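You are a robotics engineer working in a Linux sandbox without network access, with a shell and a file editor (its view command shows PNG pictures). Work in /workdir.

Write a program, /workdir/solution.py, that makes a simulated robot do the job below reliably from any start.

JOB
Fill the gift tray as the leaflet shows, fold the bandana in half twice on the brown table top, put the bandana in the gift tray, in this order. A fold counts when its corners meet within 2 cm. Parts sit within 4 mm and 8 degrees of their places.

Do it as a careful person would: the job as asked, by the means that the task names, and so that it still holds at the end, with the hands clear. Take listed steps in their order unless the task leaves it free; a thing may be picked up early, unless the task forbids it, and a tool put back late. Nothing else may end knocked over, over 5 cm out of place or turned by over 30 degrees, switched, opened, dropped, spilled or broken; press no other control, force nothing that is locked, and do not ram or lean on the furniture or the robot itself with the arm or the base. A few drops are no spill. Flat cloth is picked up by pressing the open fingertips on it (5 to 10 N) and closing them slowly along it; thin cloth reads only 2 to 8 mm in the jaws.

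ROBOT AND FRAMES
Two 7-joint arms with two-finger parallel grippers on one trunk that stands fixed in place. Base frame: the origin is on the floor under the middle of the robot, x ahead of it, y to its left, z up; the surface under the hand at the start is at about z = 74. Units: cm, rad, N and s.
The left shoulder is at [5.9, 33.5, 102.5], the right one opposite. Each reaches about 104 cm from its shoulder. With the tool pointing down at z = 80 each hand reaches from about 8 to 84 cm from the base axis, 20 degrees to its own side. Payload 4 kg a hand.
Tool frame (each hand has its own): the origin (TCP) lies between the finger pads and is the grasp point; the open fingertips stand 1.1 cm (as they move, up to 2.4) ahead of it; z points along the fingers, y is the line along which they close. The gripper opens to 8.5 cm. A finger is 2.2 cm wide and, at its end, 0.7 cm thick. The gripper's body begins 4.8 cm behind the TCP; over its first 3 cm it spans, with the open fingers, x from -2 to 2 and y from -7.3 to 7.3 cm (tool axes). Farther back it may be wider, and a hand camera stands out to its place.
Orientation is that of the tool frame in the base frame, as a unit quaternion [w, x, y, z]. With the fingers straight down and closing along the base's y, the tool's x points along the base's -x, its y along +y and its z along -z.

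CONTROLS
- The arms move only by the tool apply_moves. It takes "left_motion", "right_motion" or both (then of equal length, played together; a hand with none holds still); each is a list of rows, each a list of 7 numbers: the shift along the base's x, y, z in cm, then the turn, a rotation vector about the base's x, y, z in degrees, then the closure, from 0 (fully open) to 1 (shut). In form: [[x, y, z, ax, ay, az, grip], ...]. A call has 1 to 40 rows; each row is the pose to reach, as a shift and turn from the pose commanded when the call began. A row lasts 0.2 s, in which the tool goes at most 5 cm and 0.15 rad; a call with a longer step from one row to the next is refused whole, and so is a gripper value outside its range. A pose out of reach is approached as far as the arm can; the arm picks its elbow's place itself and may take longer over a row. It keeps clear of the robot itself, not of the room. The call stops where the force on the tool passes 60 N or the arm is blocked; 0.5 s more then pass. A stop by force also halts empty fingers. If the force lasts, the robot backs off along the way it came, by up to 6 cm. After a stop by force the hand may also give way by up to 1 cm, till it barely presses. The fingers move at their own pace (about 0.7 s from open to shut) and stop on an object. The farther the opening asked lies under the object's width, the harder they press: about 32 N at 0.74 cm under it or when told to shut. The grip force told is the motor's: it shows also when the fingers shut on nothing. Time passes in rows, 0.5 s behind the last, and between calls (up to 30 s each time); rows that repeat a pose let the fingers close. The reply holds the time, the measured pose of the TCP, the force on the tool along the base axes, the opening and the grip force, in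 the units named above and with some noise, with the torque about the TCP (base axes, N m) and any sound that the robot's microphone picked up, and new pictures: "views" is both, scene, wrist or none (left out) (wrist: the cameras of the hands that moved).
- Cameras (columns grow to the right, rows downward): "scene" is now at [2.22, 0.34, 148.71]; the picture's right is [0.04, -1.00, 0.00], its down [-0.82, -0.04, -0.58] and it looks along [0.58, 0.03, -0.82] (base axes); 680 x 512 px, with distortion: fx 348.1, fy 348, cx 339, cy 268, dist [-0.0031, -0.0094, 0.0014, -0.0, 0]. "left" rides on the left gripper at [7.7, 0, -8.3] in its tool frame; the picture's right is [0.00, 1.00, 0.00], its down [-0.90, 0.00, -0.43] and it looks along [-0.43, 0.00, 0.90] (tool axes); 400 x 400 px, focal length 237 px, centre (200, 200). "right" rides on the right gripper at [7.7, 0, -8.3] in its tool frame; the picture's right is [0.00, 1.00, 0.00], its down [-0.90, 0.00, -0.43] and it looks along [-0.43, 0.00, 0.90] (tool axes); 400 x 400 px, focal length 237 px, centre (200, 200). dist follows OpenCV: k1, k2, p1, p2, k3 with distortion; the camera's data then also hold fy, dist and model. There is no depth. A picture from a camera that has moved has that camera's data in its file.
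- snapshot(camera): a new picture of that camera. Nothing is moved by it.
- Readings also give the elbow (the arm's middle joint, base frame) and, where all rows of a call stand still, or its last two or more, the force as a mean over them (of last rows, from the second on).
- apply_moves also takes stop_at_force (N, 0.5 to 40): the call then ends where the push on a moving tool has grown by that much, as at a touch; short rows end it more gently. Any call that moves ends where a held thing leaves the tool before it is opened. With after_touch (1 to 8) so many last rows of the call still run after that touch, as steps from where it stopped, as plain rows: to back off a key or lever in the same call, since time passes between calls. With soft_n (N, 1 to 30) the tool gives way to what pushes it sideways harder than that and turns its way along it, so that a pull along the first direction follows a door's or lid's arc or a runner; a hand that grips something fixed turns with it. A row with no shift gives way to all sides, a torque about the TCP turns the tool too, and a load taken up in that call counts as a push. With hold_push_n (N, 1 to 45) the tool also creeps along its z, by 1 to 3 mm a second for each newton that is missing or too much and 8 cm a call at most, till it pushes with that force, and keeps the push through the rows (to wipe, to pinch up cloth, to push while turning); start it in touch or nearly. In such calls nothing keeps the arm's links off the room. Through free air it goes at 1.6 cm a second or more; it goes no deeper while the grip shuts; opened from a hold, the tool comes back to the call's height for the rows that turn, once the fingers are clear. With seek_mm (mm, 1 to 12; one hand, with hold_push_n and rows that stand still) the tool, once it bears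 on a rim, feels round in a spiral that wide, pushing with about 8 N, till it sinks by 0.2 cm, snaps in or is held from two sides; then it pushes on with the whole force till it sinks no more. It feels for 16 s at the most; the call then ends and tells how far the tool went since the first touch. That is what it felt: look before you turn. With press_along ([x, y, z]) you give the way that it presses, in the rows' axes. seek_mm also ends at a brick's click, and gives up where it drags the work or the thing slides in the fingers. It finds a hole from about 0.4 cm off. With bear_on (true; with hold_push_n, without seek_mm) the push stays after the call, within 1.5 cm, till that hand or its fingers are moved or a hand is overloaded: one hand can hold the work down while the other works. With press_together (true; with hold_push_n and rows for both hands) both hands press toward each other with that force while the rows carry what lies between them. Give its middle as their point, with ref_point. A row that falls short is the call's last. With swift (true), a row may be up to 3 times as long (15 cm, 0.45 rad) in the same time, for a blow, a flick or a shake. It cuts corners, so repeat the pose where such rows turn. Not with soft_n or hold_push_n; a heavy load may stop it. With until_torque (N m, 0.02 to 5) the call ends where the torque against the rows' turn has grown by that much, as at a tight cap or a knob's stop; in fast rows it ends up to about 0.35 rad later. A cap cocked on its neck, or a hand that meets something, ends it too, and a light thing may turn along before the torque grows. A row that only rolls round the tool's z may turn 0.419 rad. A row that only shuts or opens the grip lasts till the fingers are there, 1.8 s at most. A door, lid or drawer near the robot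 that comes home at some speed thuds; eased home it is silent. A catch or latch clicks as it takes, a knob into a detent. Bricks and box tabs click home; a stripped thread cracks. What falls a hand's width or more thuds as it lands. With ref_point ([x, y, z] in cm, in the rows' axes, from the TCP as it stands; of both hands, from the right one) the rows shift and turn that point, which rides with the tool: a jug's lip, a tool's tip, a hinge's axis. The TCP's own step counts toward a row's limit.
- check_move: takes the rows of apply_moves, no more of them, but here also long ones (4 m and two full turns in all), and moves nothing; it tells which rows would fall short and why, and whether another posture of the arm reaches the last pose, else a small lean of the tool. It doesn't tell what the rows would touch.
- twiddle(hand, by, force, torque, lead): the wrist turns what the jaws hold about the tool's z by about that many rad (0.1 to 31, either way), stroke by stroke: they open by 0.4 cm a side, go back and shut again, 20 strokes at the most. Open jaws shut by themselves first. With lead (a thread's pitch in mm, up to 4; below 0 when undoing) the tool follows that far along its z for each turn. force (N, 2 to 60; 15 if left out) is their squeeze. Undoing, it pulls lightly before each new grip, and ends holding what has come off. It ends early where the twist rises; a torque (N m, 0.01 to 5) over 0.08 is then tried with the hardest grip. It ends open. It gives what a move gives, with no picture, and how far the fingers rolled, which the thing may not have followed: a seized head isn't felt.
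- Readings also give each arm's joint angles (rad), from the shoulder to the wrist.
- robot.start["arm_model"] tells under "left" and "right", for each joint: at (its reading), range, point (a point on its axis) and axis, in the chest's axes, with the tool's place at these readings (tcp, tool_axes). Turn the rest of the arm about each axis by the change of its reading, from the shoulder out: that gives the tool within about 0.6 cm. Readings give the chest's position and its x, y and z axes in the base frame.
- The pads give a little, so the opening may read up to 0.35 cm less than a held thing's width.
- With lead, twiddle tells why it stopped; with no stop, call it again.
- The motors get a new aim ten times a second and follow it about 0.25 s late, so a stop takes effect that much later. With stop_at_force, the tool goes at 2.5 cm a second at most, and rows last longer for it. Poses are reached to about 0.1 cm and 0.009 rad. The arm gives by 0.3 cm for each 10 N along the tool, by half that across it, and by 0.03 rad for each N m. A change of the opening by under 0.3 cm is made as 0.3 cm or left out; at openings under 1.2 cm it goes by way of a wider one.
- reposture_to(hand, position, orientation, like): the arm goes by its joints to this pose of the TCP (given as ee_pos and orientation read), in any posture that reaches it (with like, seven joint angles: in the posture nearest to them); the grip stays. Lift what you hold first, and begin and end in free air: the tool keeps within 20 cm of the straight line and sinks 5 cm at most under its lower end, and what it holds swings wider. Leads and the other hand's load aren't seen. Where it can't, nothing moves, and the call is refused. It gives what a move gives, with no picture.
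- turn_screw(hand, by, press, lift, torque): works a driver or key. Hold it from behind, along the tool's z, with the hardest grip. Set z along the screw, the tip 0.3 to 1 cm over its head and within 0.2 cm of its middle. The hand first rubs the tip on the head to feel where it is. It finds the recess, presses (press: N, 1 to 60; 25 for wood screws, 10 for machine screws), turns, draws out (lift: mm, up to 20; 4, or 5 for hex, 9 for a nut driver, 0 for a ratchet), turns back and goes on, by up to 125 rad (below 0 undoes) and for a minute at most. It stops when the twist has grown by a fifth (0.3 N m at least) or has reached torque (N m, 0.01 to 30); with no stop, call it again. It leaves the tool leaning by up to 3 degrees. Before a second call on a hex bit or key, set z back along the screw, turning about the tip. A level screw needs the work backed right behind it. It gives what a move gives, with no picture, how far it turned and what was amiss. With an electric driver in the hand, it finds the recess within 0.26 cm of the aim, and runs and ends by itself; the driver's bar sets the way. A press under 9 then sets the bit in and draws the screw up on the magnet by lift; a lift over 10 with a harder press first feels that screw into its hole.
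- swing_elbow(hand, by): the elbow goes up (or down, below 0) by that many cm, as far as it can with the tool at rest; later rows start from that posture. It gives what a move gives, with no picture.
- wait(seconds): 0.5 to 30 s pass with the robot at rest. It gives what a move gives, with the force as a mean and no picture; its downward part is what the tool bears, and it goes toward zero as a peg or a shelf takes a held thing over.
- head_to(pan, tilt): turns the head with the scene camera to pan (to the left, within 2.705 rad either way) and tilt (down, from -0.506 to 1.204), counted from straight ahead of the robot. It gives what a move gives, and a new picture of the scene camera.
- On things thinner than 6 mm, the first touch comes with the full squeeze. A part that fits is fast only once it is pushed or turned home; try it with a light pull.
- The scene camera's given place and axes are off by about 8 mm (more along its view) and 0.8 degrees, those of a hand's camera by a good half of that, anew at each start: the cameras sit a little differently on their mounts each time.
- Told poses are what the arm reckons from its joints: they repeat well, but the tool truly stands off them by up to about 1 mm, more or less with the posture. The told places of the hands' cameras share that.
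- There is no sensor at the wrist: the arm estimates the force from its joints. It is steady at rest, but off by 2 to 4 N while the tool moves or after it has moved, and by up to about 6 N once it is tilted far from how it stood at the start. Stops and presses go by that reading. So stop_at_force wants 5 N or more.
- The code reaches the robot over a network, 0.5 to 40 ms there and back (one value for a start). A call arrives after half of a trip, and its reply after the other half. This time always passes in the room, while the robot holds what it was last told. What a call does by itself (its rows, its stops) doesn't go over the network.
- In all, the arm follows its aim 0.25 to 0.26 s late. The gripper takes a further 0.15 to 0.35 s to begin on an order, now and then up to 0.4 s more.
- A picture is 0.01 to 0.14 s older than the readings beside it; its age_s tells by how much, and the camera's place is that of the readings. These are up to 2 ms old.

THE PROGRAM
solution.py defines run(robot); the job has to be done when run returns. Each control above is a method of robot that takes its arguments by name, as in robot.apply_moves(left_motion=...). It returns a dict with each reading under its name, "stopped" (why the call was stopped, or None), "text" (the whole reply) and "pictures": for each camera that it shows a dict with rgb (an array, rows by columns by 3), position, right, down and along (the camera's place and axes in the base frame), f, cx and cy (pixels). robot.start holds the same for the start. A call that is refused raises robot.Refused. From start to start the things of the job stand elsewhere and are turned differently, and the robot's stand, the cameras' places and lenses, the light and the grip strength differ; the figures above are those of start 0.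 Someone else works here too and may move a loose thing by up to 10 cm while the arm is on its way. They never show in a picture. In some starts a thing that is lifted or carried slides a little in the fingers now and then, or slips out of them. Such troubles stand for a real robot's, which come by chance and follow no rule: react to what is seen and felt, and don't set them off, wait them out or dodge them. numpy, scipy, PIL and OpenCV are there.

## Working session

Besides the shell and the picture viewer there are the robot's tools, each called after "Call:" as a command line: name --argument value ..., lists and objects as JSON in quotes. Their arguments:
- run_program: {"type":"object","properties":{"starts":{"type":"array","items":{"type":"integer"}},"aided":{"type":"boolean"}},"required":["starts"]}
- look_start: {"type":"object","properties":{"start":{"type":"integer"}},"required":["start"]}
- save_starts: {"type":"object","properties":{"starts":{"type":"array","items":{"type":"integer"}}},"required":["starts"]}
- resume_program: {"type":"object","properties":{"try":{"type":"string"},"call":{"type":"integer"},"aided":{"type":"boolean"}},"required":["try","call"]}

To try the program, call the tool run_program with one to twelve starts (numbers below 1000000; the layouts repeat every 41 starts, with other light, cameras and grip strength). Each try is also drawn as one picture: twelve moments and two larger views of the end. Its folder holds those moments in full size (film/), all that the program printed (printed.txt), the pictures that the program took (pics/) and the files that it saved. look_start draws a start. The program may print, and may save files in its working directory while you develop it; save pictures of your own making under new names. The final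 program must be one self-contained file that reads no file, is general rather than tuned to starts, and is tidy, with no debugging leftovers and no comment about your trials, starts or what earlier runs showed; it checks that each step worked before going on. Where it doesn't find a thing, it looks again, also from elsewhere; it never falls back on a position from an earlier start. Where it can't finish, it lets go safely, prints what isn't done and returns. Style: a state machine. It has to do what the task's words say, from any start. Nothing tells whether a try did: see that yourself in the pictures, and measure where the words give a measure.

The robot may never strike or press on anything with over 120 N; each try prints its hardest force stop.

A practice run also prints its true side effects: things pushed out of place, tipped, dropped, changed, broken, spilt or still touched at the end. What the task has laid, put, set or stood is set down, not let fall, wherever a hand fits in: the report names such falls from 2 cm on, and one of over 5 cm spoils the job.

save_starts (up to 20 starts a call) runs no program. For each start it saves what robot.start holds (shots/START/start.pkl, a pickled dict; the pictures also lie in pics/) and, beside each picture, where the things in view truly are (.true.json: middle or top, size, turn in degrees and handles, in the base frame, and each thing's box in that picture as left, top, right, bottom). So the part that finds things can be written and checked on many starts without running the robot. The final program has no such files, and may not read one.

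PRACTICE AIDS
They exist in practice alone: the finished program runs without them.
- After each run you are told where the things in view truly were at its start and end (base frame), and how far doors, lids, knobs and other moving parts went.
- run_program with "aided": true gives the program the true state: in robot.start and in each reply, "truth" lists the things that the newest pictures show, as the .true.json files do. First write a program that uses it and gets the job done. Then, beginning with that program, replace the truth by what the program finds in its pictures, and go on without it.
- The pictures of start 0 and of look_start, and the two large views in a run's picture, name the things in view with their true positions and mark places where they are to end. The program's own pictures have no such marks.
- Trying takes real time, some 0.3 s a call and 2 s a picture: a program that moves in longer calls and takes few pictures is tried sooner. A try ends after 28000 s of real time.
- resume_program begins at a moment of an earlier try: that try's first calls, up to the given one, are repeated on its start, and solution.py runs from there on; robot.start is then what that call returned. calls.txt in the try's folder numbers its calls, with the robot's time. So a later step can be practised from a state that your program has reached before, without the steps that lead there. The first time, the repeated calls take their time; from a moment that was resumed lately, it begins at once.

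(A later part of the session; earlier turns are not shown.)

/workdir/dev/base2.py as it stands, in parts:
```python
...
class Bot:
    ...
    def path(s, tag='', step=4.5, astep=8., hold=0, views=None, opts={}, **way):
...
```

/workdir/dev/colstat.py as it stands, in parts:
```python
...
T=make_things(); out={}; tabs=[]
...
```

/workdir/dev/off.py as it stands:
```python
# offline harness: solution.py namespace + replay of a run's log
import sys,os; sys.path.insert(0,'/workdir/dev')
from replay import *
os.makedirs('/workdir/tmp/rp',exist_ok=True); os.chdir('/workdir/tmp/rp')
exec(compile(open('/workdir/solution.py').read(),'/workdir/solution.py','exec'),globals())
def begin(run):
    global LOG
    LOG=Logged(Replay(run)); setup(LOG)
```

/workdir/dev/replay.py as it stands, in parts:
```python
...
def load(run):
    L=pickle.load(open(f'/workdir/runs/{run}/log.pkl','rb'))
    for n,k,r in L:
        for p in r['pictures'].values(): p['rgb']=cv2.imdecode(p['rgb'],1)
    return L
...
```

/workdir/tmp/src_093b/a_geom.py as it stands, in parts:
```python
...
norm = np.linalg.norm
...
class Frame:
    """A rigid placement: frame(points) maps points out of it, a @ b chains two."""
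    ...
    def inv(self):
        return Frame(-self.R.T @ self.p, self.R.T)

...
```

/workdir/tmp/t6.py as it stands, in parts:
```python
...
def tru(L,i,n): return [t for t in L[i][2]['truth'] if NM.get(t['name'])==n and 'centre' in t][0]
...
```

```bash
cd /workdir; cat > tmp/g1.py <<'E'
import sys; sys.path.insert(0,'/workdir/tmp')
from t6 import *
run,name,a,b=sys.argv[1],sys.argv[2],int(sys.argv[3]),int(sys.argv[4]); L=load(run)
for i in range(a,b):
    if L[i][0]=='snapshot':
        q=[r for _,_,r in L[:i+1] if 'right_ee_pos' in r][-1]; w,x,y,z=q['right_orientation']; T=Frame(q['right_ee_pos'],Rotation.from_quat([x,y,z,w]).as_matrix())
        try: t=tru(L,i,name); print(i,T.inv(t['centre']),{k:v for k,v in t.items() if k in('tilt','yaw')}, 'insert',tru(L,i,'insert')['centre'],t['centre'])
        except IndexError: pass
E
awk '/STATE take_part blue 0/,/STATE check_part blue/' runs/113_start16/calls.log | cut -c1-150;  awk '/STATE take_part blue 0/,/STATE check_part blue/' runs/112_start10/calls.log | cut -c1-150
```

```text
STATE take_part blue 0
  plan blue 0.8 [0.  0.  4.4] lean [0. 0.] [ 0.06 -0.02] yaw 170 162
59 apply t275.4 r173  r[16] [56.88 -7.74 85.41] F[1.3, -1.2, 1.3] w3.0 g0.1 q[ 0.8  1.2 -0.2] 
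60 snaps t0.0 r174 camera=right 
  confirm blue 76 0.95 [-0.02  0.04  0.  ]
  confirm gold ring 51 1.0 [ 0.02  0.01 -0.  ]
  confirm silver ring 47 1.0 [ 0.04 -0.01  0.  ]
61 apply t276.4 r175  r[1] [56.88 -7.69 82.4 ] F[0.9, -0.8, 1.9] w3.0 g0.0 q[ 0.7  1.1 -0.2] 
62 apply t278.8 r177 stop_at_force=7 r[9] [56.87 -7.66 78.44] F[1.0, -1.8, 1.0] w3.0 g0.1 q[ 0.7  1.  -0.2] 
63 apply t280.6 r180  r[1] [56.87 -7.66 78.43] F[1.0, -1.7, 1.0] w1.6 g22.4 q[ 0.7  1.  -0.2] 
  take [-0.01  0.02  0.01] width 1.6 22.4
64 apply t282.2 r182  r[2] [56.84 -7.64 79.99] F[0.1, -0.9, 0.2] w1.6 g21.7 q[ 0.7  1.1 -0.2] 
STATE seat_part blue 0
65 apply t286.4 r186  r[18] [ 59.97 -62.54  86.6 ] F[-0.1, 0.0, -0.1] w1.6 g22.1 q[0.7 1.3 0.6] 
66 snaps t0.0 r187 camera=right 
  held 35 0.73 [0.2  0.03 0.  ] [0.   0.08 0.07]
  host 129 0.93 [ 0.04 -0.03  0.03] [ 0.   -0.01  0.06]
67 apply t287.6 r189  r[3] [ 59.93 -62.41  84.07] F[1.2, 0.1, -0.1] w1.6 g21.8 q[0.8 1.2 0.6] 
68 snaps t0.0 r189 camera=right 
  held 40 0.87 [0.1  0.02 0.  ] [ 0.03 -0.05  0.02]
  host 124 0.99 [-0.    0.01 -0.01] [-0.   -0.02 -0.02]
69 apply t289.1 r191 stop_at_force=6 r[4] [ 59.7  -62.3   83.06] F[1.0, -0.3, 0.2] w1.6 g22.2 q[0.7 1.2 0.6] 
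70 apply t290.4 r193 stop_at_force=6 r[7] [ 59.71 -62.33  83.04] F[1.2, 0.7, 2.1] w1.6 g22.0 q[0.7 1.2 0.6] stopped in row 4 (right hand): the force o
  seat blue 2.02 [1.2, 0.7, 2.1]
! rim blue 0 2.02
71 apply t291.4 r194  r[2] [ 59.82 -62.31  84.56] F[0.1, -0.4, 0.3] w1.6 g22.5 q[0.7 1.2 0.6] 
72 apply t292.3 r195  r[2] [ 59.71 -62.41  84.62] F[0.7, -1.1, 0.4] w1.6 g21.9 q[0.7 1.2 0.6] 
73 snaps t0.0 r196 camera=right 
  slid? (np.int64(37), np.float64(0.925)) (np.int64(44), np.float64(0.8627450980392157))
  held 44 0.86 [-0.01  0.01 -0.24] [ 0.16  1.21 -0.02]
  host 124 0.96 [-0.    0.02 -0.01] [ 0.   -0.01 -0.17]
74 apply t294.5 r199 stop_at_force=6 r[5] [ 59.87 -62.42  83.22] F[-0.5, 0.7, 2.1] w1.6 g21.9 q[0.7 1.3 0.6] 
75 apply t296.4 r201 stop_at_force=6 r[6] [ 59.9  -62.39  83.02] F[-0.7, 0.2, 2.4] w1.6 g21.3 q[0.7 1.3 0.6] stopped in row 6 (right hand): the force 
  seat blue 1.77 [-0.7, 0.2, 2.4]
! rim blue 1 1.77
76 apply t297.3 r203  r[2] [ 59.81 -62.4   84.6 ] F[-0.3, -1.2, 0.6] w1.6 g22.0 q[0.7 1.3 0.5] 
77 apply t298.3 r204  r[2] [ 59.83 -62.34  84.51] F[-0.4, -1.1, 1.3] w1.6 g22.0 q[0.7 1.3 0.5] 
78 snaps t0.0 r204 camera=right 
  slid? (np.int64(35), np.float64(0.875)) (np.int64(45), np.float64(0.8823529411764706))
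  held 45 0.88 [-0.    0.   -0.14] [ 0.1   1.39 -0.04]
  host 119 0.94 [ 0.03 -0.02  0.04] [ 0.   -0.    0.12]
79 apply t300.3 r207 stop_at_force=6 r[4] [ 60.04 -62.29  83.36] F[0.4, -1.2, 0.6] w1.6 g22.0 q[0.7 1.3 0.5] 
80 apply t302.2 r210 stop_at_force=6 r[6] [ 60.03 -62.36  82.99] F[0.1, 0.1, 1.2] w1.6 g21.9 q[0.7 1.3 0.5] stopped in row 6 (right hand): the force o
  seat blue 1.62 [0.1, 0.1, 1.2]
! rim blue 2 1.62
81 apply t303.1 r211  r[2] [ 60.01 -62.32  84.51] F[-0.5, -0.5, -0.3] w1.6 g22.0 q[0.7 1.3 0.5] 
82 apply t304.1 r212  r[2] [ 59.99 -62.43  84.55] F[0.6, -0.3, -0.1] w1.6 g21.8 q[0.7 1.3 0.5] 
83 snaps t0.0 r213 camera=right 
  slid? (np.int64(34), np.float64(0.8095238095238095)) (np.int64(39), np.float64(0.8863636363636364))
  held 39 0.89 [-0.   -0.04  0.01] [ 0.16  0.88 -0.09]
  host 116 0.99 [-0.03  0.02 -0.03] [-0.   -0.01 -0.13]
84 apply t306.0 r215 stop_at_force=6 r[4] [ 59.83 -62.5   83.37] F[0.3, -2.0, 1.5] w1.6 g21.9 q[0.7 1.3 0.5] 
85 apply t308.0 r218 stop_at_force=6 r[6] [ 60.02 -62.46  82.99] F[0.2, -0.8, 2.5] w1.6 g21.1 q[0.7 1.3 0.5] stopped in row 6 (right hand): the force 
  seat blue 1.58 [0.2, -0.8, 2.5]
! rim blue 3 1.58
86 apply t308.9 r219  r[2] [ 59.91 -62.43  84.05] F[0.4, -1.0, -0.4] w1.6 g22.1 q[0.7 1.2 0.6] 
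87 apply t309.9 r220  r[2] [ 59.96 -62.59  84.1 ] F[0.6, -1.1, 0.5] w1.6 g21.9 q[0.7 1.2 0.6] 
88 snaps t0.0 r221 camera=right 
  held 33 0.75 [0.14 0.05 0.  ] [ 0.1  -0.01  0.08]
  host 121 0.97 [ 0.02 -0.05  0.02] [ 0.   -0.    0.27]
89 apply t311.3 r222 stop_at_force=6 r[4] [ 60.06 -62.44  83.07] F[2.1, -0.8, 0.5] w1.6 g21.8 q[0.7 1.2 0.6] 
90 apply t313.3 r226 stop_at_force=6 r[7] [ 60.1  -62.45  82.1 ] F[0.2, -1.8, 0.6] w1.6 g21.9 q[0.7 1.2 0.6] 
91 apply t315.1 r228 stop_at_force=6 r[7] [ 60.06 -62.45  81.46] F[-0.3, -2.1, 1.3] w1.6 g22.0 q[0.7 1.2 0.6] stopped in row 6 (right hand): the force
92 apply t316.0 r229 stop_at_force=9 r[2] [ 60.09 -62.46  81.43] F[0.3, -1.9, 6.2] w1.6 g21.8 q[0.7 1.2 0.6] 
  seat blue 0.39 [0.3, -1.9, 6.2]
93 apply t317.6 r231  r[1] [ 60.08 -62.46  81.45] F[0.1, -2.4, 0.4] w2.73 g0.0 q[0.7 1.2 0.6] 
94 apply t319.3 r232  r[6] [ 60.   -62.46  88.02] F[0.8, -0.2, 0.1] w2.73 g0.1 q[0.7 1.3 0.5] 
STATE check_part blue 0
STATE take_part blue 0
  plan blue 1.0 [0.  0.  4.4] lean [0. 0.] [ 0.07 -0.03] yaw 199 163
85 apply t174.5 r285  r[15] [ 50.73 -10.08  85.41] F[-1.9, 0.2, 2.8] w3.0 g0.1 q[-0.1  0.9 -0.2] 
86 snaps t0.0 r286 camera=right 
  confirm blue 79 0.96 [ 0.02 -0.02 -0.  ]
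  confirm pot 51 1.0 [ 0.06 -0.03  0.  ]
  confirm silver ring 51 1.0 [ 0.03  0.   -0.  ]
87 apply t175.4 r287  r[1] [ 50.67 -10.09  82.47] F[-0.9, -0.8, 1.0] w3.0 g0.0 q[-0.1  0.8 -0.2] 
88 apply t177.9 r290 stop_at_force=7 r[10] [ 50.72 -10.05  78.37] F[-3.1, 1.0, 1.4] w3.0 g0.0 q[-0.1  0.7 -0.2] 
89 apply t179.2 r292  r[1] [ 50.72 -10.05  78.38] F[-3.0, 1.0, 1.4] w1.6 g18.6 q[-0.1  0.7 -0.2] 
  take [ 0.    0.02 -0.04] width 1.6 18.6
90 apply t180.8 r294  r[2] [ 50.76 -10.07  79.85] F[-2.3, 0.2, 0.3] w1.6 g16.5 q[-0.1  0.8 -0.2] 
STATE seat_part blue 0
91 apply t184.7 r300  r[17] [ 59.09 -59.82  86.54] F[-0.9, -0.1, -0.8] w1.6 g17.1 q[0.1 1.1 0.2] 
92 snaps t0.0 r301 camera=right 
  held 24 0.63 [ 0.02 -0.03  0.  ] [-0.05 -0.04 -0.01]
  host 130 0.98 [ 0.02 -0.02  0.03] [ 0.   -0.01 -0.02]
93 apply t186.0 r303  r[3] [ 59.   -59.74  84.07] F[-2.8, 1.9, -0.1] w1.6 g16.8 q[0.1 1.1 0.2] 
94 snaps t0.0 r303 camera=right 
  held 27 0.73 [-0.06  0.    0.  ] [ 0.01 -0.11  0.  ]
  host 126 0.99 [ 0.    0.02 -0.  ] [-0.   -0.01 -0.15]
95 apply t187.5 r306 stop_at_force=6 r[4] [ 59.13 -59.77  82.92] F[-2.3, -0.5, 0.5] w1.6 g16.8 q[0.1 1.1 0.2] 
96 apply t189.2 r308 stop_at_force=6 r[6] [ 59.13 -59.78  82.21] F[-2.1, 1.3, 1.6] w1.6 g16.5 q[0.1 1.  0.2] 
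97 apply t190.5 r310 stop_at_force=6 r[8] [ 59.12 -59.77  82.21] F[-1.3, 1.7, 2.6] w1.6 g16.4 q[0.1 1.  0.2] stopped in row 4 (right hand): the force 
  seat blue 1.25 [-1.3, 1.7, 2.6]
! rim blue 0 1.25
98 apply t191.4 r312  r[2] [ 59.18 -59.83  84.05] F[-2.2, 0.9, 0.7] w1.6 g17.0 q[0.1 1.1 0.2] 
99 apply t192.3 r313  r[2] [ 59.1  -59.84  84.02] F[-0.2, 0.6, 1.0] w1.6 g16.6 q[0.1 1.1 0.2] 
100 snaps t0.0 r313 camera=right 
  held 23 0.66 [-0.01  0.   -0.  ] [ 0.02 -0.03  0.  ]
  host 123 0.98 [ 0.06 -0.05  0.  ] [-0.   -0.01  0.23]
101 apply t193.8 r315 stop_at_force=6 r[4] [ 59.17 -59.85  82.91] F[-2.3, 0.6, 1.1] w1.6 g16.0 q[0.1 1.  0.2] 
102 apply t195.5 r318 stop_at_force=6 r[6] [ 59.19 -59.88  82.21] F[-2.2, -0.3, 4.2] w1.6 g16.7 q[0.1 1.  0.2] 
103 apply t196.7 r321 stop_at_force=6 r[8] [ 59.18 -59.87  82.21] F[-2.1, 0.0, 2.0] w1.6 g16.0 q[0.1 1.  0.2] stopped in row 3 (right hand): the force
  seat blue 1.25 [-2.1, 0.0, 2.0]
! rim blue 1 1.25
104 apply t197.6 r322  r[2] [ 59.27 -59.82  84.04] F[-1.4, -0.7, 1.0] w1.6 g17.0 q[0.1 1.1 0.2] 
105 apply t198.5 r324  r[2] [ 59.18 -59.81  84.03] F[-0.8, -0.9, 1.3] w1.6 g16.8 q[0.1 1.1 0.2] 
106 snaps t0.0 r324 camera=right 
  slid? (np.int64(26), np.float64(0.7027027027027027)) (np.int64(33), np.float64(1.0))
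  held 33 1.0 [ 0.   -0.01  1.35] [-0.09  0.48  0.03]
  host 125 0.98 [ 0.08 -0.    0.  ] [ 0.   -0.01  0.  ]
107 apply t200.0 r327 stop_at_force=6 r[2] [ 59.3  -59.83  84.28] F[-0.7, 0.1, -0.2] w1.6 g16.7 q[0.1 1.1 0.2] 
108 apply t201.8 r330 stop_at_force=6 r[6] [ 59.31 -59.84  83.47] F[-0.7, 0.3, -0.9] w1.6 g17.0 q[0.1 1.1 0.2] 
109 apply t203.9 r333 stop_at_force=6 r[7] [ 59.21 -59.69  82.22] F[-2.0, -1.9, 1.3] w1.6 g16.5 q[0.1 1.  0.2] stopped in row 7 (right hand): the forc
  seat blue -0.09 [-2.0, -1.9, 1.3]
110 apply t205.0 r334  r[1] [ 59.22 -59.69  82.21] F[-0.4, -0.9, 1.4] w2.74 g0.0 q[0.1 1.  0.2] 
111 apply t206.8 r336  r[6] [ 59.16 -59.76  89.23] F[-0.9, -0.5, 3.0] w2.74 g0.0 q[0.1 1.2 0.2] 
STATE check_part blue 0
```

```bash
cd /workdir; python3 tmp/g1.py 113_start16 blue 60 96;  python3 tmp/g1.py 112_start10 blue 86 112; python3 tmp/g1.py 112_start11 green 69 82; cat > tmp/g2.py <<'E'
# how parts sit in the fingers at the first inspect against how they sat when taken (truth)
import sys,glob,re; sys.path.insert(0,'/workdir/tmp')
from t6 import *
def tool(q): w,x,y,z=q['right_orientation']; return Frame(q['right_ee_pos'],Rotation.from_quat([x,y,z,w]).as_matrix())
for run in sys.argv[1:]:
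    L=load(run); lines=open(f'/workdir/runs/{run}/calls.log').read().split('\n'); n=0; name=None; out=[]; took=None; snap=None
    for l in lines:
        if l[:1].isdigit():
            n=int(l.split()[0])
            if 'snaps' in l: snap=n
        if l.startswith('STATE take_part'): name=l[16:].rsplit(' ',1)[0]
        if l.startswith('  take ['):
            try: took=tool(L[n][2]).inv(tru(L,snap,name)['centre']); R=tool(L[n][2]).R
            except Exception: took=None
        if l.startswith('  held') and took is not None:
            try: t=tru(L,snap,name)
            except IndexError: continue
            T=tool([r for _,_,r in L[:snap+1] if 'right_ee_pos' in r][-1]); d=T.inv(t['centre'])-took
            if norm(d[[0,2]])>.13 or t.get('tilt',0)>2: print(run,name,snap,'moved',d,'tilt',t.get('tilt'),'down in tool',-T.R[2],l[:40])
            took=None
E
python3 tmp/g2.py $(cd runs; ls -d 11*)
```

```text
60 [ 0.08 -0.02  8.91] {'yaw': 171.0, 'tilt': 0} insert [58.1, -61.8, 77.7] [57.0, -7.7, 76.5]
66 [0.05 0.04 2.4 ] {'yaw': 162.0, 'tilt': 1} insert [58.1, -61.8, 77.7] [60.0, -62.6, 84.2]
68 [0.1  0.06 2.37] {'yaw': 162.0, 'tilt': 1} insert [58.1, -61.8, 77.7] [60.0, -62.5, 81.7]
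73 [0.01 0.09 2.32] {'yaw': 163.0, 'tilt': 1} insert [58.1, -61.8, 77.7] [59.7, -62.5, 82.3]
78 [0.04 0.05 2.41] {'yaw': 162.0, 'tilt': 2} insert [58.2, -61.8, 77.7] [59.8, -62.4, 82.1]
83 [0.04 0.07 2.35] {'yaw': 162.0, 'tilt': 3} insert [58.2, -61.8, 77.7] [59.9, -62.5, 82.2]
88 [ 0.04 -0.    2.4 ] {'yaw': 162.0, 'tilt': 1} insert [58.2, -61.9, 77.7] [60.0, -62.6, 81.7]
95 [0.09 0.06 8.92] {'yaw': 163.0, 'tilt': 0} insert [58.2, -61.9, 77.7] [60.1, -62.6, 79.1]
86 [-0.15  0.02  8.91] {'yaw': -160.0, 'tilt': 0} insert [57.0, -59.2, 77.7] [50.6, -10.2, 76.5]
92 [-0.1   0.    3.04] {'yaw': 163.0, 'tilt': 2} insert [57.0, -59.2, 77.7] [59.0, -59.8, 83.5]
94 [-0.11 -0.01  3.07] {'yaw': 163.0, 'tilt': 2} insert [57.0, -59.2, 77.7] [58.9, -59.7, 81.0]
100 [-0.11 -0.01  3.12] {'yaw': 163.0, 'tilt': 2} insert [57.1, -59.2, 77.7] [59.0, -59.8, 80.9]
106 [-0.17  0.04  3.13] {'yaw': 163.0, 'tilt': 2} insert [57.1, -59.2, 77.7] [59.0, -59.8, 80.9]
69 [-0.    0.18  8.38] {'yaw': -86.0, 'tilt': 0} insert [68.8, -39.1, 77.7] [79.3, -19.1, 76.5]
75 [0.11 0.07 1.72] {'yaw': -86.0, 'tilt': 2} insert [68.8, -39.1, 77.7] [79.4, -19.0, 87.4]
81 [-0.02 -0.2   8.85] {'yaw': -90.0, 'tilt': 0} insert [68.8, -39.1, 77.7] [51.8, -11.0, 76.5]
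110_start47 green 121 moved [-0.14 -0.07  0.03] tilt 0 down in tool [-0.  0.  1.]   held 30 0.81 [-0.01 -0.    0.12] [-0.0
110_start47 pink 153 moved [0.02 0.01 0.3 ] tilt 1 down in tool [-0. -0.  1.]   held 44 0.9 [ 0.21 -0.01 -0.  ] [ 0.01
111_start111 pot 148 moved [ 0.   -0.05 -0.09] tilt 180 down in tool [-0.17 -0.01  0.98]   held 36 0.92 [-0.03 -0.05 -0.02] [-0.0
111_start41 green 95 moved [ 0.16 -0.15  0.  ] tilt 0 down in tool [0. 0. 1.]   held 46 0.98 [ 0.13 -0.06  0.  ] [-0.1
111_start74 insert 45 moved [-0.03  0.18  0.27] tilt 0 down in tool [-0. -0.  1.]   held 201 0.83 [0.27 0.04 0.12] [0.04 1
111_start74 green 76 moved [ 0.08 -0.12  0.13] tilt 1 down in tool [0. 0. 1.]   held 41 0.87 [0.13 0.06 0.01] [0.13 0.
111_start74 silver ring 156 moved [-0.08  0.01  0.22] tilt 0 down in tool [-0.01  0.    1.  ]   held 34 0.83 [ 0.1  -0.02  0.01] [-0.0
112_start10 blue 92 moved [ 0.05 -0.11  1.16] tilt 2 down in tool [-0. -0.  1.]   held 24 0.63 [ 0.02 -0.03  0.  ] [-0.0
112_start10 pink 120 moved [-0.15 -0.05  0.23] tilt 1 down in tool [-0. -0.  1.]   held 31 0.84 [-0.02 -0.08 -0.01] [-0.1
112_start10 pot 136 moved [-0.07 -0.04  1.11] tilt 1 down in tool [-0.   -0.01  1.  ]   held 38 0.97 [-0.   -0.01  1.21] [-0.0
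112_start11 green 75 moved [-0.05 -0.06  0.51] tilt 2 down in tool [-0.17 -0.    0.99]   held 25 0.68 [ 0.23 -0.01  0.05] [-0.0
112_start11 green 102 moved [ 0.15 -0.1   0.32] tilt 0 down in tool [ 0. -0.  1.]   held 26 0.72 [0.09 0.04 0.  ] [ 0.05 -
112_start13 divider 23 moved [ 0.13 -0.08 -0.01] tilt 1 down in tool [-0.01  0.    1.  ]   held 31 1.0 [ 0.06 -0.07  0.01] [-0.19
112_start16 divider 32 moved [-0.2   0.07 -0.05] tilt 1 down in tool [-0.  0.  1.]   held 48 0.98 [-0.26  0.05  0.  ] [ 0.1
113_start16 yellow 10 moved [-0.    0.02  0.02] tilt 90 down in tool [-0.   -0.01  1.  ]   held 46 0.98 [-0.08  0.03  0.  ] [-0.0
113_start16 yellow 22 moved [0.   0.12 0.02] tilt 90 down in tool [-0.71  0.    0.7 ]   held 32 0.94 [0.03 0.05 0.02] [ 0.03 -
113_start16 blue 66 moved [-0.08  0.03  0.47] tilt 1 down in tool [-0. -0.  1.]   held 35 0.73 [0.2  0.03 0.  ] [0.   0.
113_start16 pink 103 moved [-0.01 -0.01  0.02] tilt 90 down in tool [ 0.26 -0.    0.97]   held 34 0.72 [ 0.01  0.03 -0.01] [ 0.0
113_start16 pink 116 moved [ 0.03 -0.1   0.07] tilt 90 down in tool [-0.7  -0.    0.71]   held 33 0.97 [-0.    0.   -0.01] [ 0.0
```

```bash
cd /workdir && wc -l src/*.py dev/*.py && cat dev/build.sh && cat src/a_geom.py src/b_things.py
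```

```text
   166 src/a_geom.py
    73 src/b_things.py
   335 src/c_vision.py
   198 src/d_motion.py
   294 src/e_scene.py
   478 src/f_parts.py
   444 src/g_cloth.py
   201 src/h_job.py
    33 dev/base0.py
    66 dev/base1.py
    79 dev/base2.py
   197 dev/c_lib.py
    93 dev/cl1.py
    55 dev/colstat.py
   107 dev/e_cloth.py
    79 dev/e_job.py
    28 dev/e_parts.py
     4 dev/e_survey.py
     9 dev/ed.py
    62 dev/kin.py
    23 dev/kin0.py
    72 dev/meas.py
    14 dev/mont.py
     8 dev/off.py
    16 dev/ov.py
    23 dev/replay.py
     8 dev/show.py
    14 dev/slides.py
    10 dev/snaps.py
     9 dev/state.py
     7 dev/truth.py
    19 dev/vz.py
    80 dev/wrap.py
  3304 total
cd /workdir; cat src/*.py dev/wrap.py "$@" > solution.py; python3 -m py_compile solution.py
import collections
import functools
import heapq
import itertools

import cv2
import numpy as np
from scipy import ndimage
from scipy.spatial.transform import Rotation

# ---------------------------------------------------------------- geometry

UP = np.array([0., 0., 1.])
norm = np.linalg.norm


def vec(*values):
    return np.array(values, float)


def unit(v):
    return np.asarray(v, float) / max(norm(v), 1e-9)


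def at_height(p, z):
    return vec(p[0], p[1], z)


def at_level(points, z):
    return np.c_[points[:, :2], np.full(len(points), z)]


def level(v):
    return unit(at_height(v, 0))


def heading(v):
    return np.degrees(np.arctan2(v[1], v[0]))


def towards(degrees):
    return vec(np.cos(np.radians(degrees)), np.sin(np.radians(degrees)), 0)


def turn(rotation_vector):
    """The rotation matrix of a rotation vector in degrees."""
    return cv2.Rodrigues(np.radians(np.asarray(rotation_vector, float)))[0]


def turn_of(matrix):
    return Rotation.from_matrix(matrix).as_rotvec(degrees=True)


def angle_between(a, b):
    return np.degrees(np.arccos(np.clip(unit(a) @ unit(b), -1, 1)))


def nearest_turn(angle, reference, period=360):
    return angle + period * round((reference - angle) / period)


class Frame:
    """A rigid placement: frame(points) maps points out of it, a @ b chains two."""

    def __init__(self, p=(0, 0, 0), R=np.eye(3)):
        self.p, self.R = np.array(p, float), np.array(R, float)

    def __call__(self, points):
        return np.asarray(points, float) @ self.R.T + self.p

    def __matmul__(self, other):
        return Frame(self(other.p), self.R @ other.R)

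    @property
    def inv(self):
        return Frame(-self.R.T @ self.p, self.R.T)

    def shifted(self, by):
        return Frame(self.p + by, self.R)

    def turned(self, rotation_vector):
        """Turned about its own origin, by a vector in the outer axes."""
        return Frame(self.p, turn(rotation_vector) @ self.R)


def frame(x=0., y=0., z=0., yaw=0.):
    return Frame((x, y, z), turn((0, 0, yaw)))


class Solid:
    """An upright box or cylinder in the frame of the thing that it belongs to."""

    def __init__(self, x, y, size, z0, z1, colour=None, bore=0.):
        self.round, self.bore = np.isscalar(size), bore
        sx, sy = (size, size) if self.round else size
        self.mid, self.half = vec(x, y, (z0 + z1) / 2), vec(sx, sy, z1 - z0) / 2
        self.colour = colour

    def distance(self, points):
        """How far the points lie outside; below zero inside."""
        q = np.abs(points - self.mid)
        if self.round:
            q = np.stack([np.hypot(q[..., 0], q[..., 1]), q[..., 2]], -1) - self.half[1:]
        else:
            q = q - self.half
        return norm(np.maximum(q, 0), axis=-1) + np.minimum(q.max(-1), 0)

    def hides(self, points, eye, grow=0.):
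        """Whether the solid lies between each point and the eye."""
        o, d, half = points - self.mid, eye - points, self.half + grow
        d = np.where(np.abs(d) < 1e-9, 1e-9, d)
        a, b = (-half - o) / d, (half - o) / d
        enter, leave = np.minimum(a, b).max(1), np.maximum(a, b).min(1)
        if self.round:
            dd, od = (d[:, :2] ** 2).sum(1), (o * d)[:, :2].sum(1)
            root = np.sqrt(np.maximum(od ** 2 - dd * ((o[:, :2] ** 2).sum(1) - half[0] ** 2), 0))
            enter, leave = np.maximum(enter, (-od - root) / dd), np.minimum(leave, (root - od) / dd)
        return np.minimum(leave, 1) > np.maximum(enter, 0)

    def grown(self, by):
        size = 2 * (self.half[0] if self.round else self.half[:2]) + 2 * by
        return Solid(*self.mid[:2], size, self.mid[2] - 1.1 * self.half[2], self.mid[2] + 1.1 * self.half[2], self.colour, self.bore - 2 * by)

    def skin(self, step):
        """Points on the surface, and the outward area vector that each stands for."""
        def spread(half):
            n = max(2, int(round(2 * half / step)))
            return ((np.arange(n) + .5) / n * 2 - 1) * half, 2 * half / n
        rows = []
        for axis in [2] if self.round else range(3):
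            i, j = (axis + 1) % 3, (axis + 2) % 3
            (us, du), (vs, dv) = spread(self.half[i]), spread(self.half[j])
            for u, v, side in itertools.product(us, vs, (-1, 1)):
                if not self.round or self.bore / 2 <= np.hypot(u, v) < self.half[0]:
                    rows.append(np.r_[np.roll([side * self.half[axis], u, v], axis), np.roll([side * du * dv, 0, 0], axis)])
        if self.round:
            (arcs, du), (zs, dv) = spread(np.pi * self.half[0]), spread(self.half[2])
            for arc, z in itertools.product(arcs, zs):
                out = towards(np.degrees(arc / self.half[0]))
                rows.append(np.r_[out * self.half[0] + z * UP, out * du * dv])
        return np.array(rows)[:, :3] + self.mid, np.array(rows)[:, 3:]


def line(a, b, step=.3):
    """An edge as rows of point and direction."""
    a, b = vec(*a), vec(*b)
    n = int(np.clip(norm(b - a) / step, 2, 24))
    margin = min(.25 / norm(b - a), .3)
    return np.c_[a + np.linspace(margin, 1 - margin, n)[:, None] * (b - a), np.tile(unit(b - a), (n, 1))]


def circle(x, y, z, diameter):
    a = np.linspace(0, 2 * np.pi, int(8 + 8 * diameter), endpoint=False)
    c, s = np.cos(a), np.sin(a)
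    return np.c_[x + c * diameter / 2, y + s * diameter / 2, 0 * a + z, -s, c, 0 * a]


def rectangle(x, y, z, size):
    corners = [(x + i * size[0] / 2, y + j * size[1] / 2, z) for i, j in ((-1, -1), (1, -1), (1, 1), (-1, 1))]
    return np.vstack([line(corners[k - 1], corners[k]) for k in range(4)])


def box_edges(size, z0, z1):
    posts = [line((i * size[0] / 2, j * size[1] / 2, z0), (i * size[0] / 2, j * size[1] / 2, z1))
             for i in (-1, 1) for j in (-1, 1)]
    return np.vstack([rectangle(0, 0, z0, size), rectangle(0, 0, z1, size)] + posts)


# ---------------------------------------------------------------- the things (cm)

TABLE = 74.
TRAY_SIZE, TRAY_HEIGHT, TRAY_WALL = (21.8, 28.4), 3., .4
SLOT_Y, INSERT_Y, BED_Y = 6.93, 10.86, -3.9       # the divider, the insert and the bandana in the tray
INSERT_TOP, POCKET_DEPTH, WELL_DEPTH = 3.8, 1.6, 1.6
POCKET_X = {'yellow': -8.2, 'green': -5.1, 'blue': -2., 'pink': 1.1}
WELL_X, PEG_X, PEG_TOP, RING_HEIGHT = 4.75, 8.39, 6.6, 1.5
CLOTH_SIDE, DOT_PITCH = 33., 2.82


class Thing:
    """A rigid thing: its shape and its looks.

    solids are its body, looks the coloured shapes by which it is found, edges the lines by which it is
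    measured, spins the turns about its upright axis that leave it as it was, and rests the ways it may lie
    other than upright. A pale thing's edges are lighter inside than outside, which tells them from others near by."""

    def __init__(self, name, solids, edges, spins=(0,), looks=None, grain=.45, rests=(), pale=False):
        self.name, self.solids, self.edges, self.spins, self.pale = name, solids, np.vstack(edges), spins, pale
        self.looks, self.grain, self.rests = looks or solids, grain, [Frame(), *rests]
        self.radius = norm(solids[0].mid[:2]) + norm(solids[0].half[:2])
        self.points = np.vstack([solid.skin(.7)[0] for solid in solids] + [self.edges[::2, :3]])

    def distance(self, points, pose):
        local = pose.inv(points)
        return np.min([solid.distance(local) for solid in self.solids], 0)


def lying(rotation_vector, height):
    return Frame(height * UP, turn(rotation_vector))


def upright(pose):
    return pose.R[2, 2] > .8


def alike(pose, other, thing):
    """Whether two poses of a thing are the same for all that matters to a grip."""
    angle = min(norm(turn_of(pose.R @ frame(yaw=spin).R @ other.R.T)) for spin in thing.spins)
    return norm(pose.p - other.p) < .7 and angle < 8


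def make_things():
    """Each thing stands on the origin of its own frame."""
    (width, length), any_spin = TRAY_SIZE, range(0, 360, 15)
    walls = [Solid(side * (width - TRAY_WALL) / 2, 0, (TRAY_WALL, length), 0, TRAY_HEIGHT) for side in (-1, 1)]
    walls += [Solid(0, side * (length - TRAY_WALL) / 2, (width, TRAY_WALL), 0, TRAY_HEIGHT) for side in (-1, 1)]
    ribs = [(i * 10.25, SLOT_Y + j * .85) for i in (-1, 1) for j in (-1, 1)]
    things = [
        Thing('tray', walls + [Solid(0, 0, TRAY_SIZE, 0, TRAY_WALL)] + [Solid(x, y, (.5, .4), 0, TRAY_HEIGHT) for x, y in ribs],
              [box_edges((21.86, 28.4), 0, TRAY_HEIGHT)],
              looks=[Solid(0, 0, TRAY_SIZE, 0, TRAY_HEIGHT, 'pale')], grain=2., pale=True),
        Thing('divider', [Solid(0, 0, (20.9, 1.2), 0, 3.6, 'gold')],
              [box_edges((20.9, 1.22), 0, 3.56)] + [line((x, -.61, z), (x, .61, z), .15) for x in (-10.45, 10.45) for z in (0, 3.56)], (0, 180), grain=.8,
              rests=[lying((90, 0, 0), .6), lying((0, 7.2, 0), 1.3), lying((0, 0, 0), TRAY_HEIGHT - TRAY_WALL)]),
        Thing('insert', [Solid(0, 0, (20, 5.6), 0, INSERT_TOP, 'red'), Solid(PEG_X, 0, 1.5, INSERT_TOP, PEG_TOP, 'red')],
              [box_edges((20, 5.56), 0, INSERT_TOP), circle(WELL_X, 0, INSERT_TOP, 3.3), circle(PEG_X, 0, PEG_TOP, 1.5)]
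              + [rectangle(x, 0, INSERT_TOP, (2.48, 1.67)) for x in POCKET_X.values()]
              + [circle(x, -1.85, INSERT_TOP, 1.2) for x in POCKET_X.values()], grain=1.),
        Thing('pot', [Solid(0, 0, 3.2, 0, 3.3)], [circle(0, 0, 0, 3.15), circle(0, 0, 3.2, 3.22)], any_spin,
              looks=[Solid(0, 0, 3.2, 2.2, 3.2, 'pale')], rests=[lying((90, 0, 0), 1.6), lying((180, 0, 0), 3.2)]),
        Thing('leaflet', [Solid(0, 0, (42, .4), 0, 29.7)], [line((-21, 0, 0), (21, 0, 0))])]
    for colour in POCKET_X:
        body, cap = Solid(0, 0, (2.4, 1.6), 0, 3.5, {'yellow': 'gold', 'pink': 'red'}.get(colour, colour)), Solid(0, 0, 1.3, 3.5, 5, 'gold')
        things.append(Thing(colour, [body, cap], [box_edges((2.37, 1.53), 0, 3.43), circle(0, 0, 4.93, 1.3)], (0, 180),
                            rests=[lying((90, 0, 0), .8), lying((0, 90, 0), 1.2)]))
    for name, looks in (('gold ring', Solid(0, 0, 2.6, .4, RING_HEIGHT, 'gold', 1.5)), ('silver ring', Solid(0, 0, 2.7, 1.4, 1.45, 'pale', 1.8))):
        things.append(Thing(name, [Solid(0, 0, 2.6, 0, RING_HEIGHT)], [circle(0, 0, 1.46, 2.61), circle(0, 0, 1.46, 1.93)],
                            any_spin, looks=[looks], grain=.3, rests=[lying((90, 0, 0), 1.3)]))
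    return {thing.name: thing for thing in things}
```

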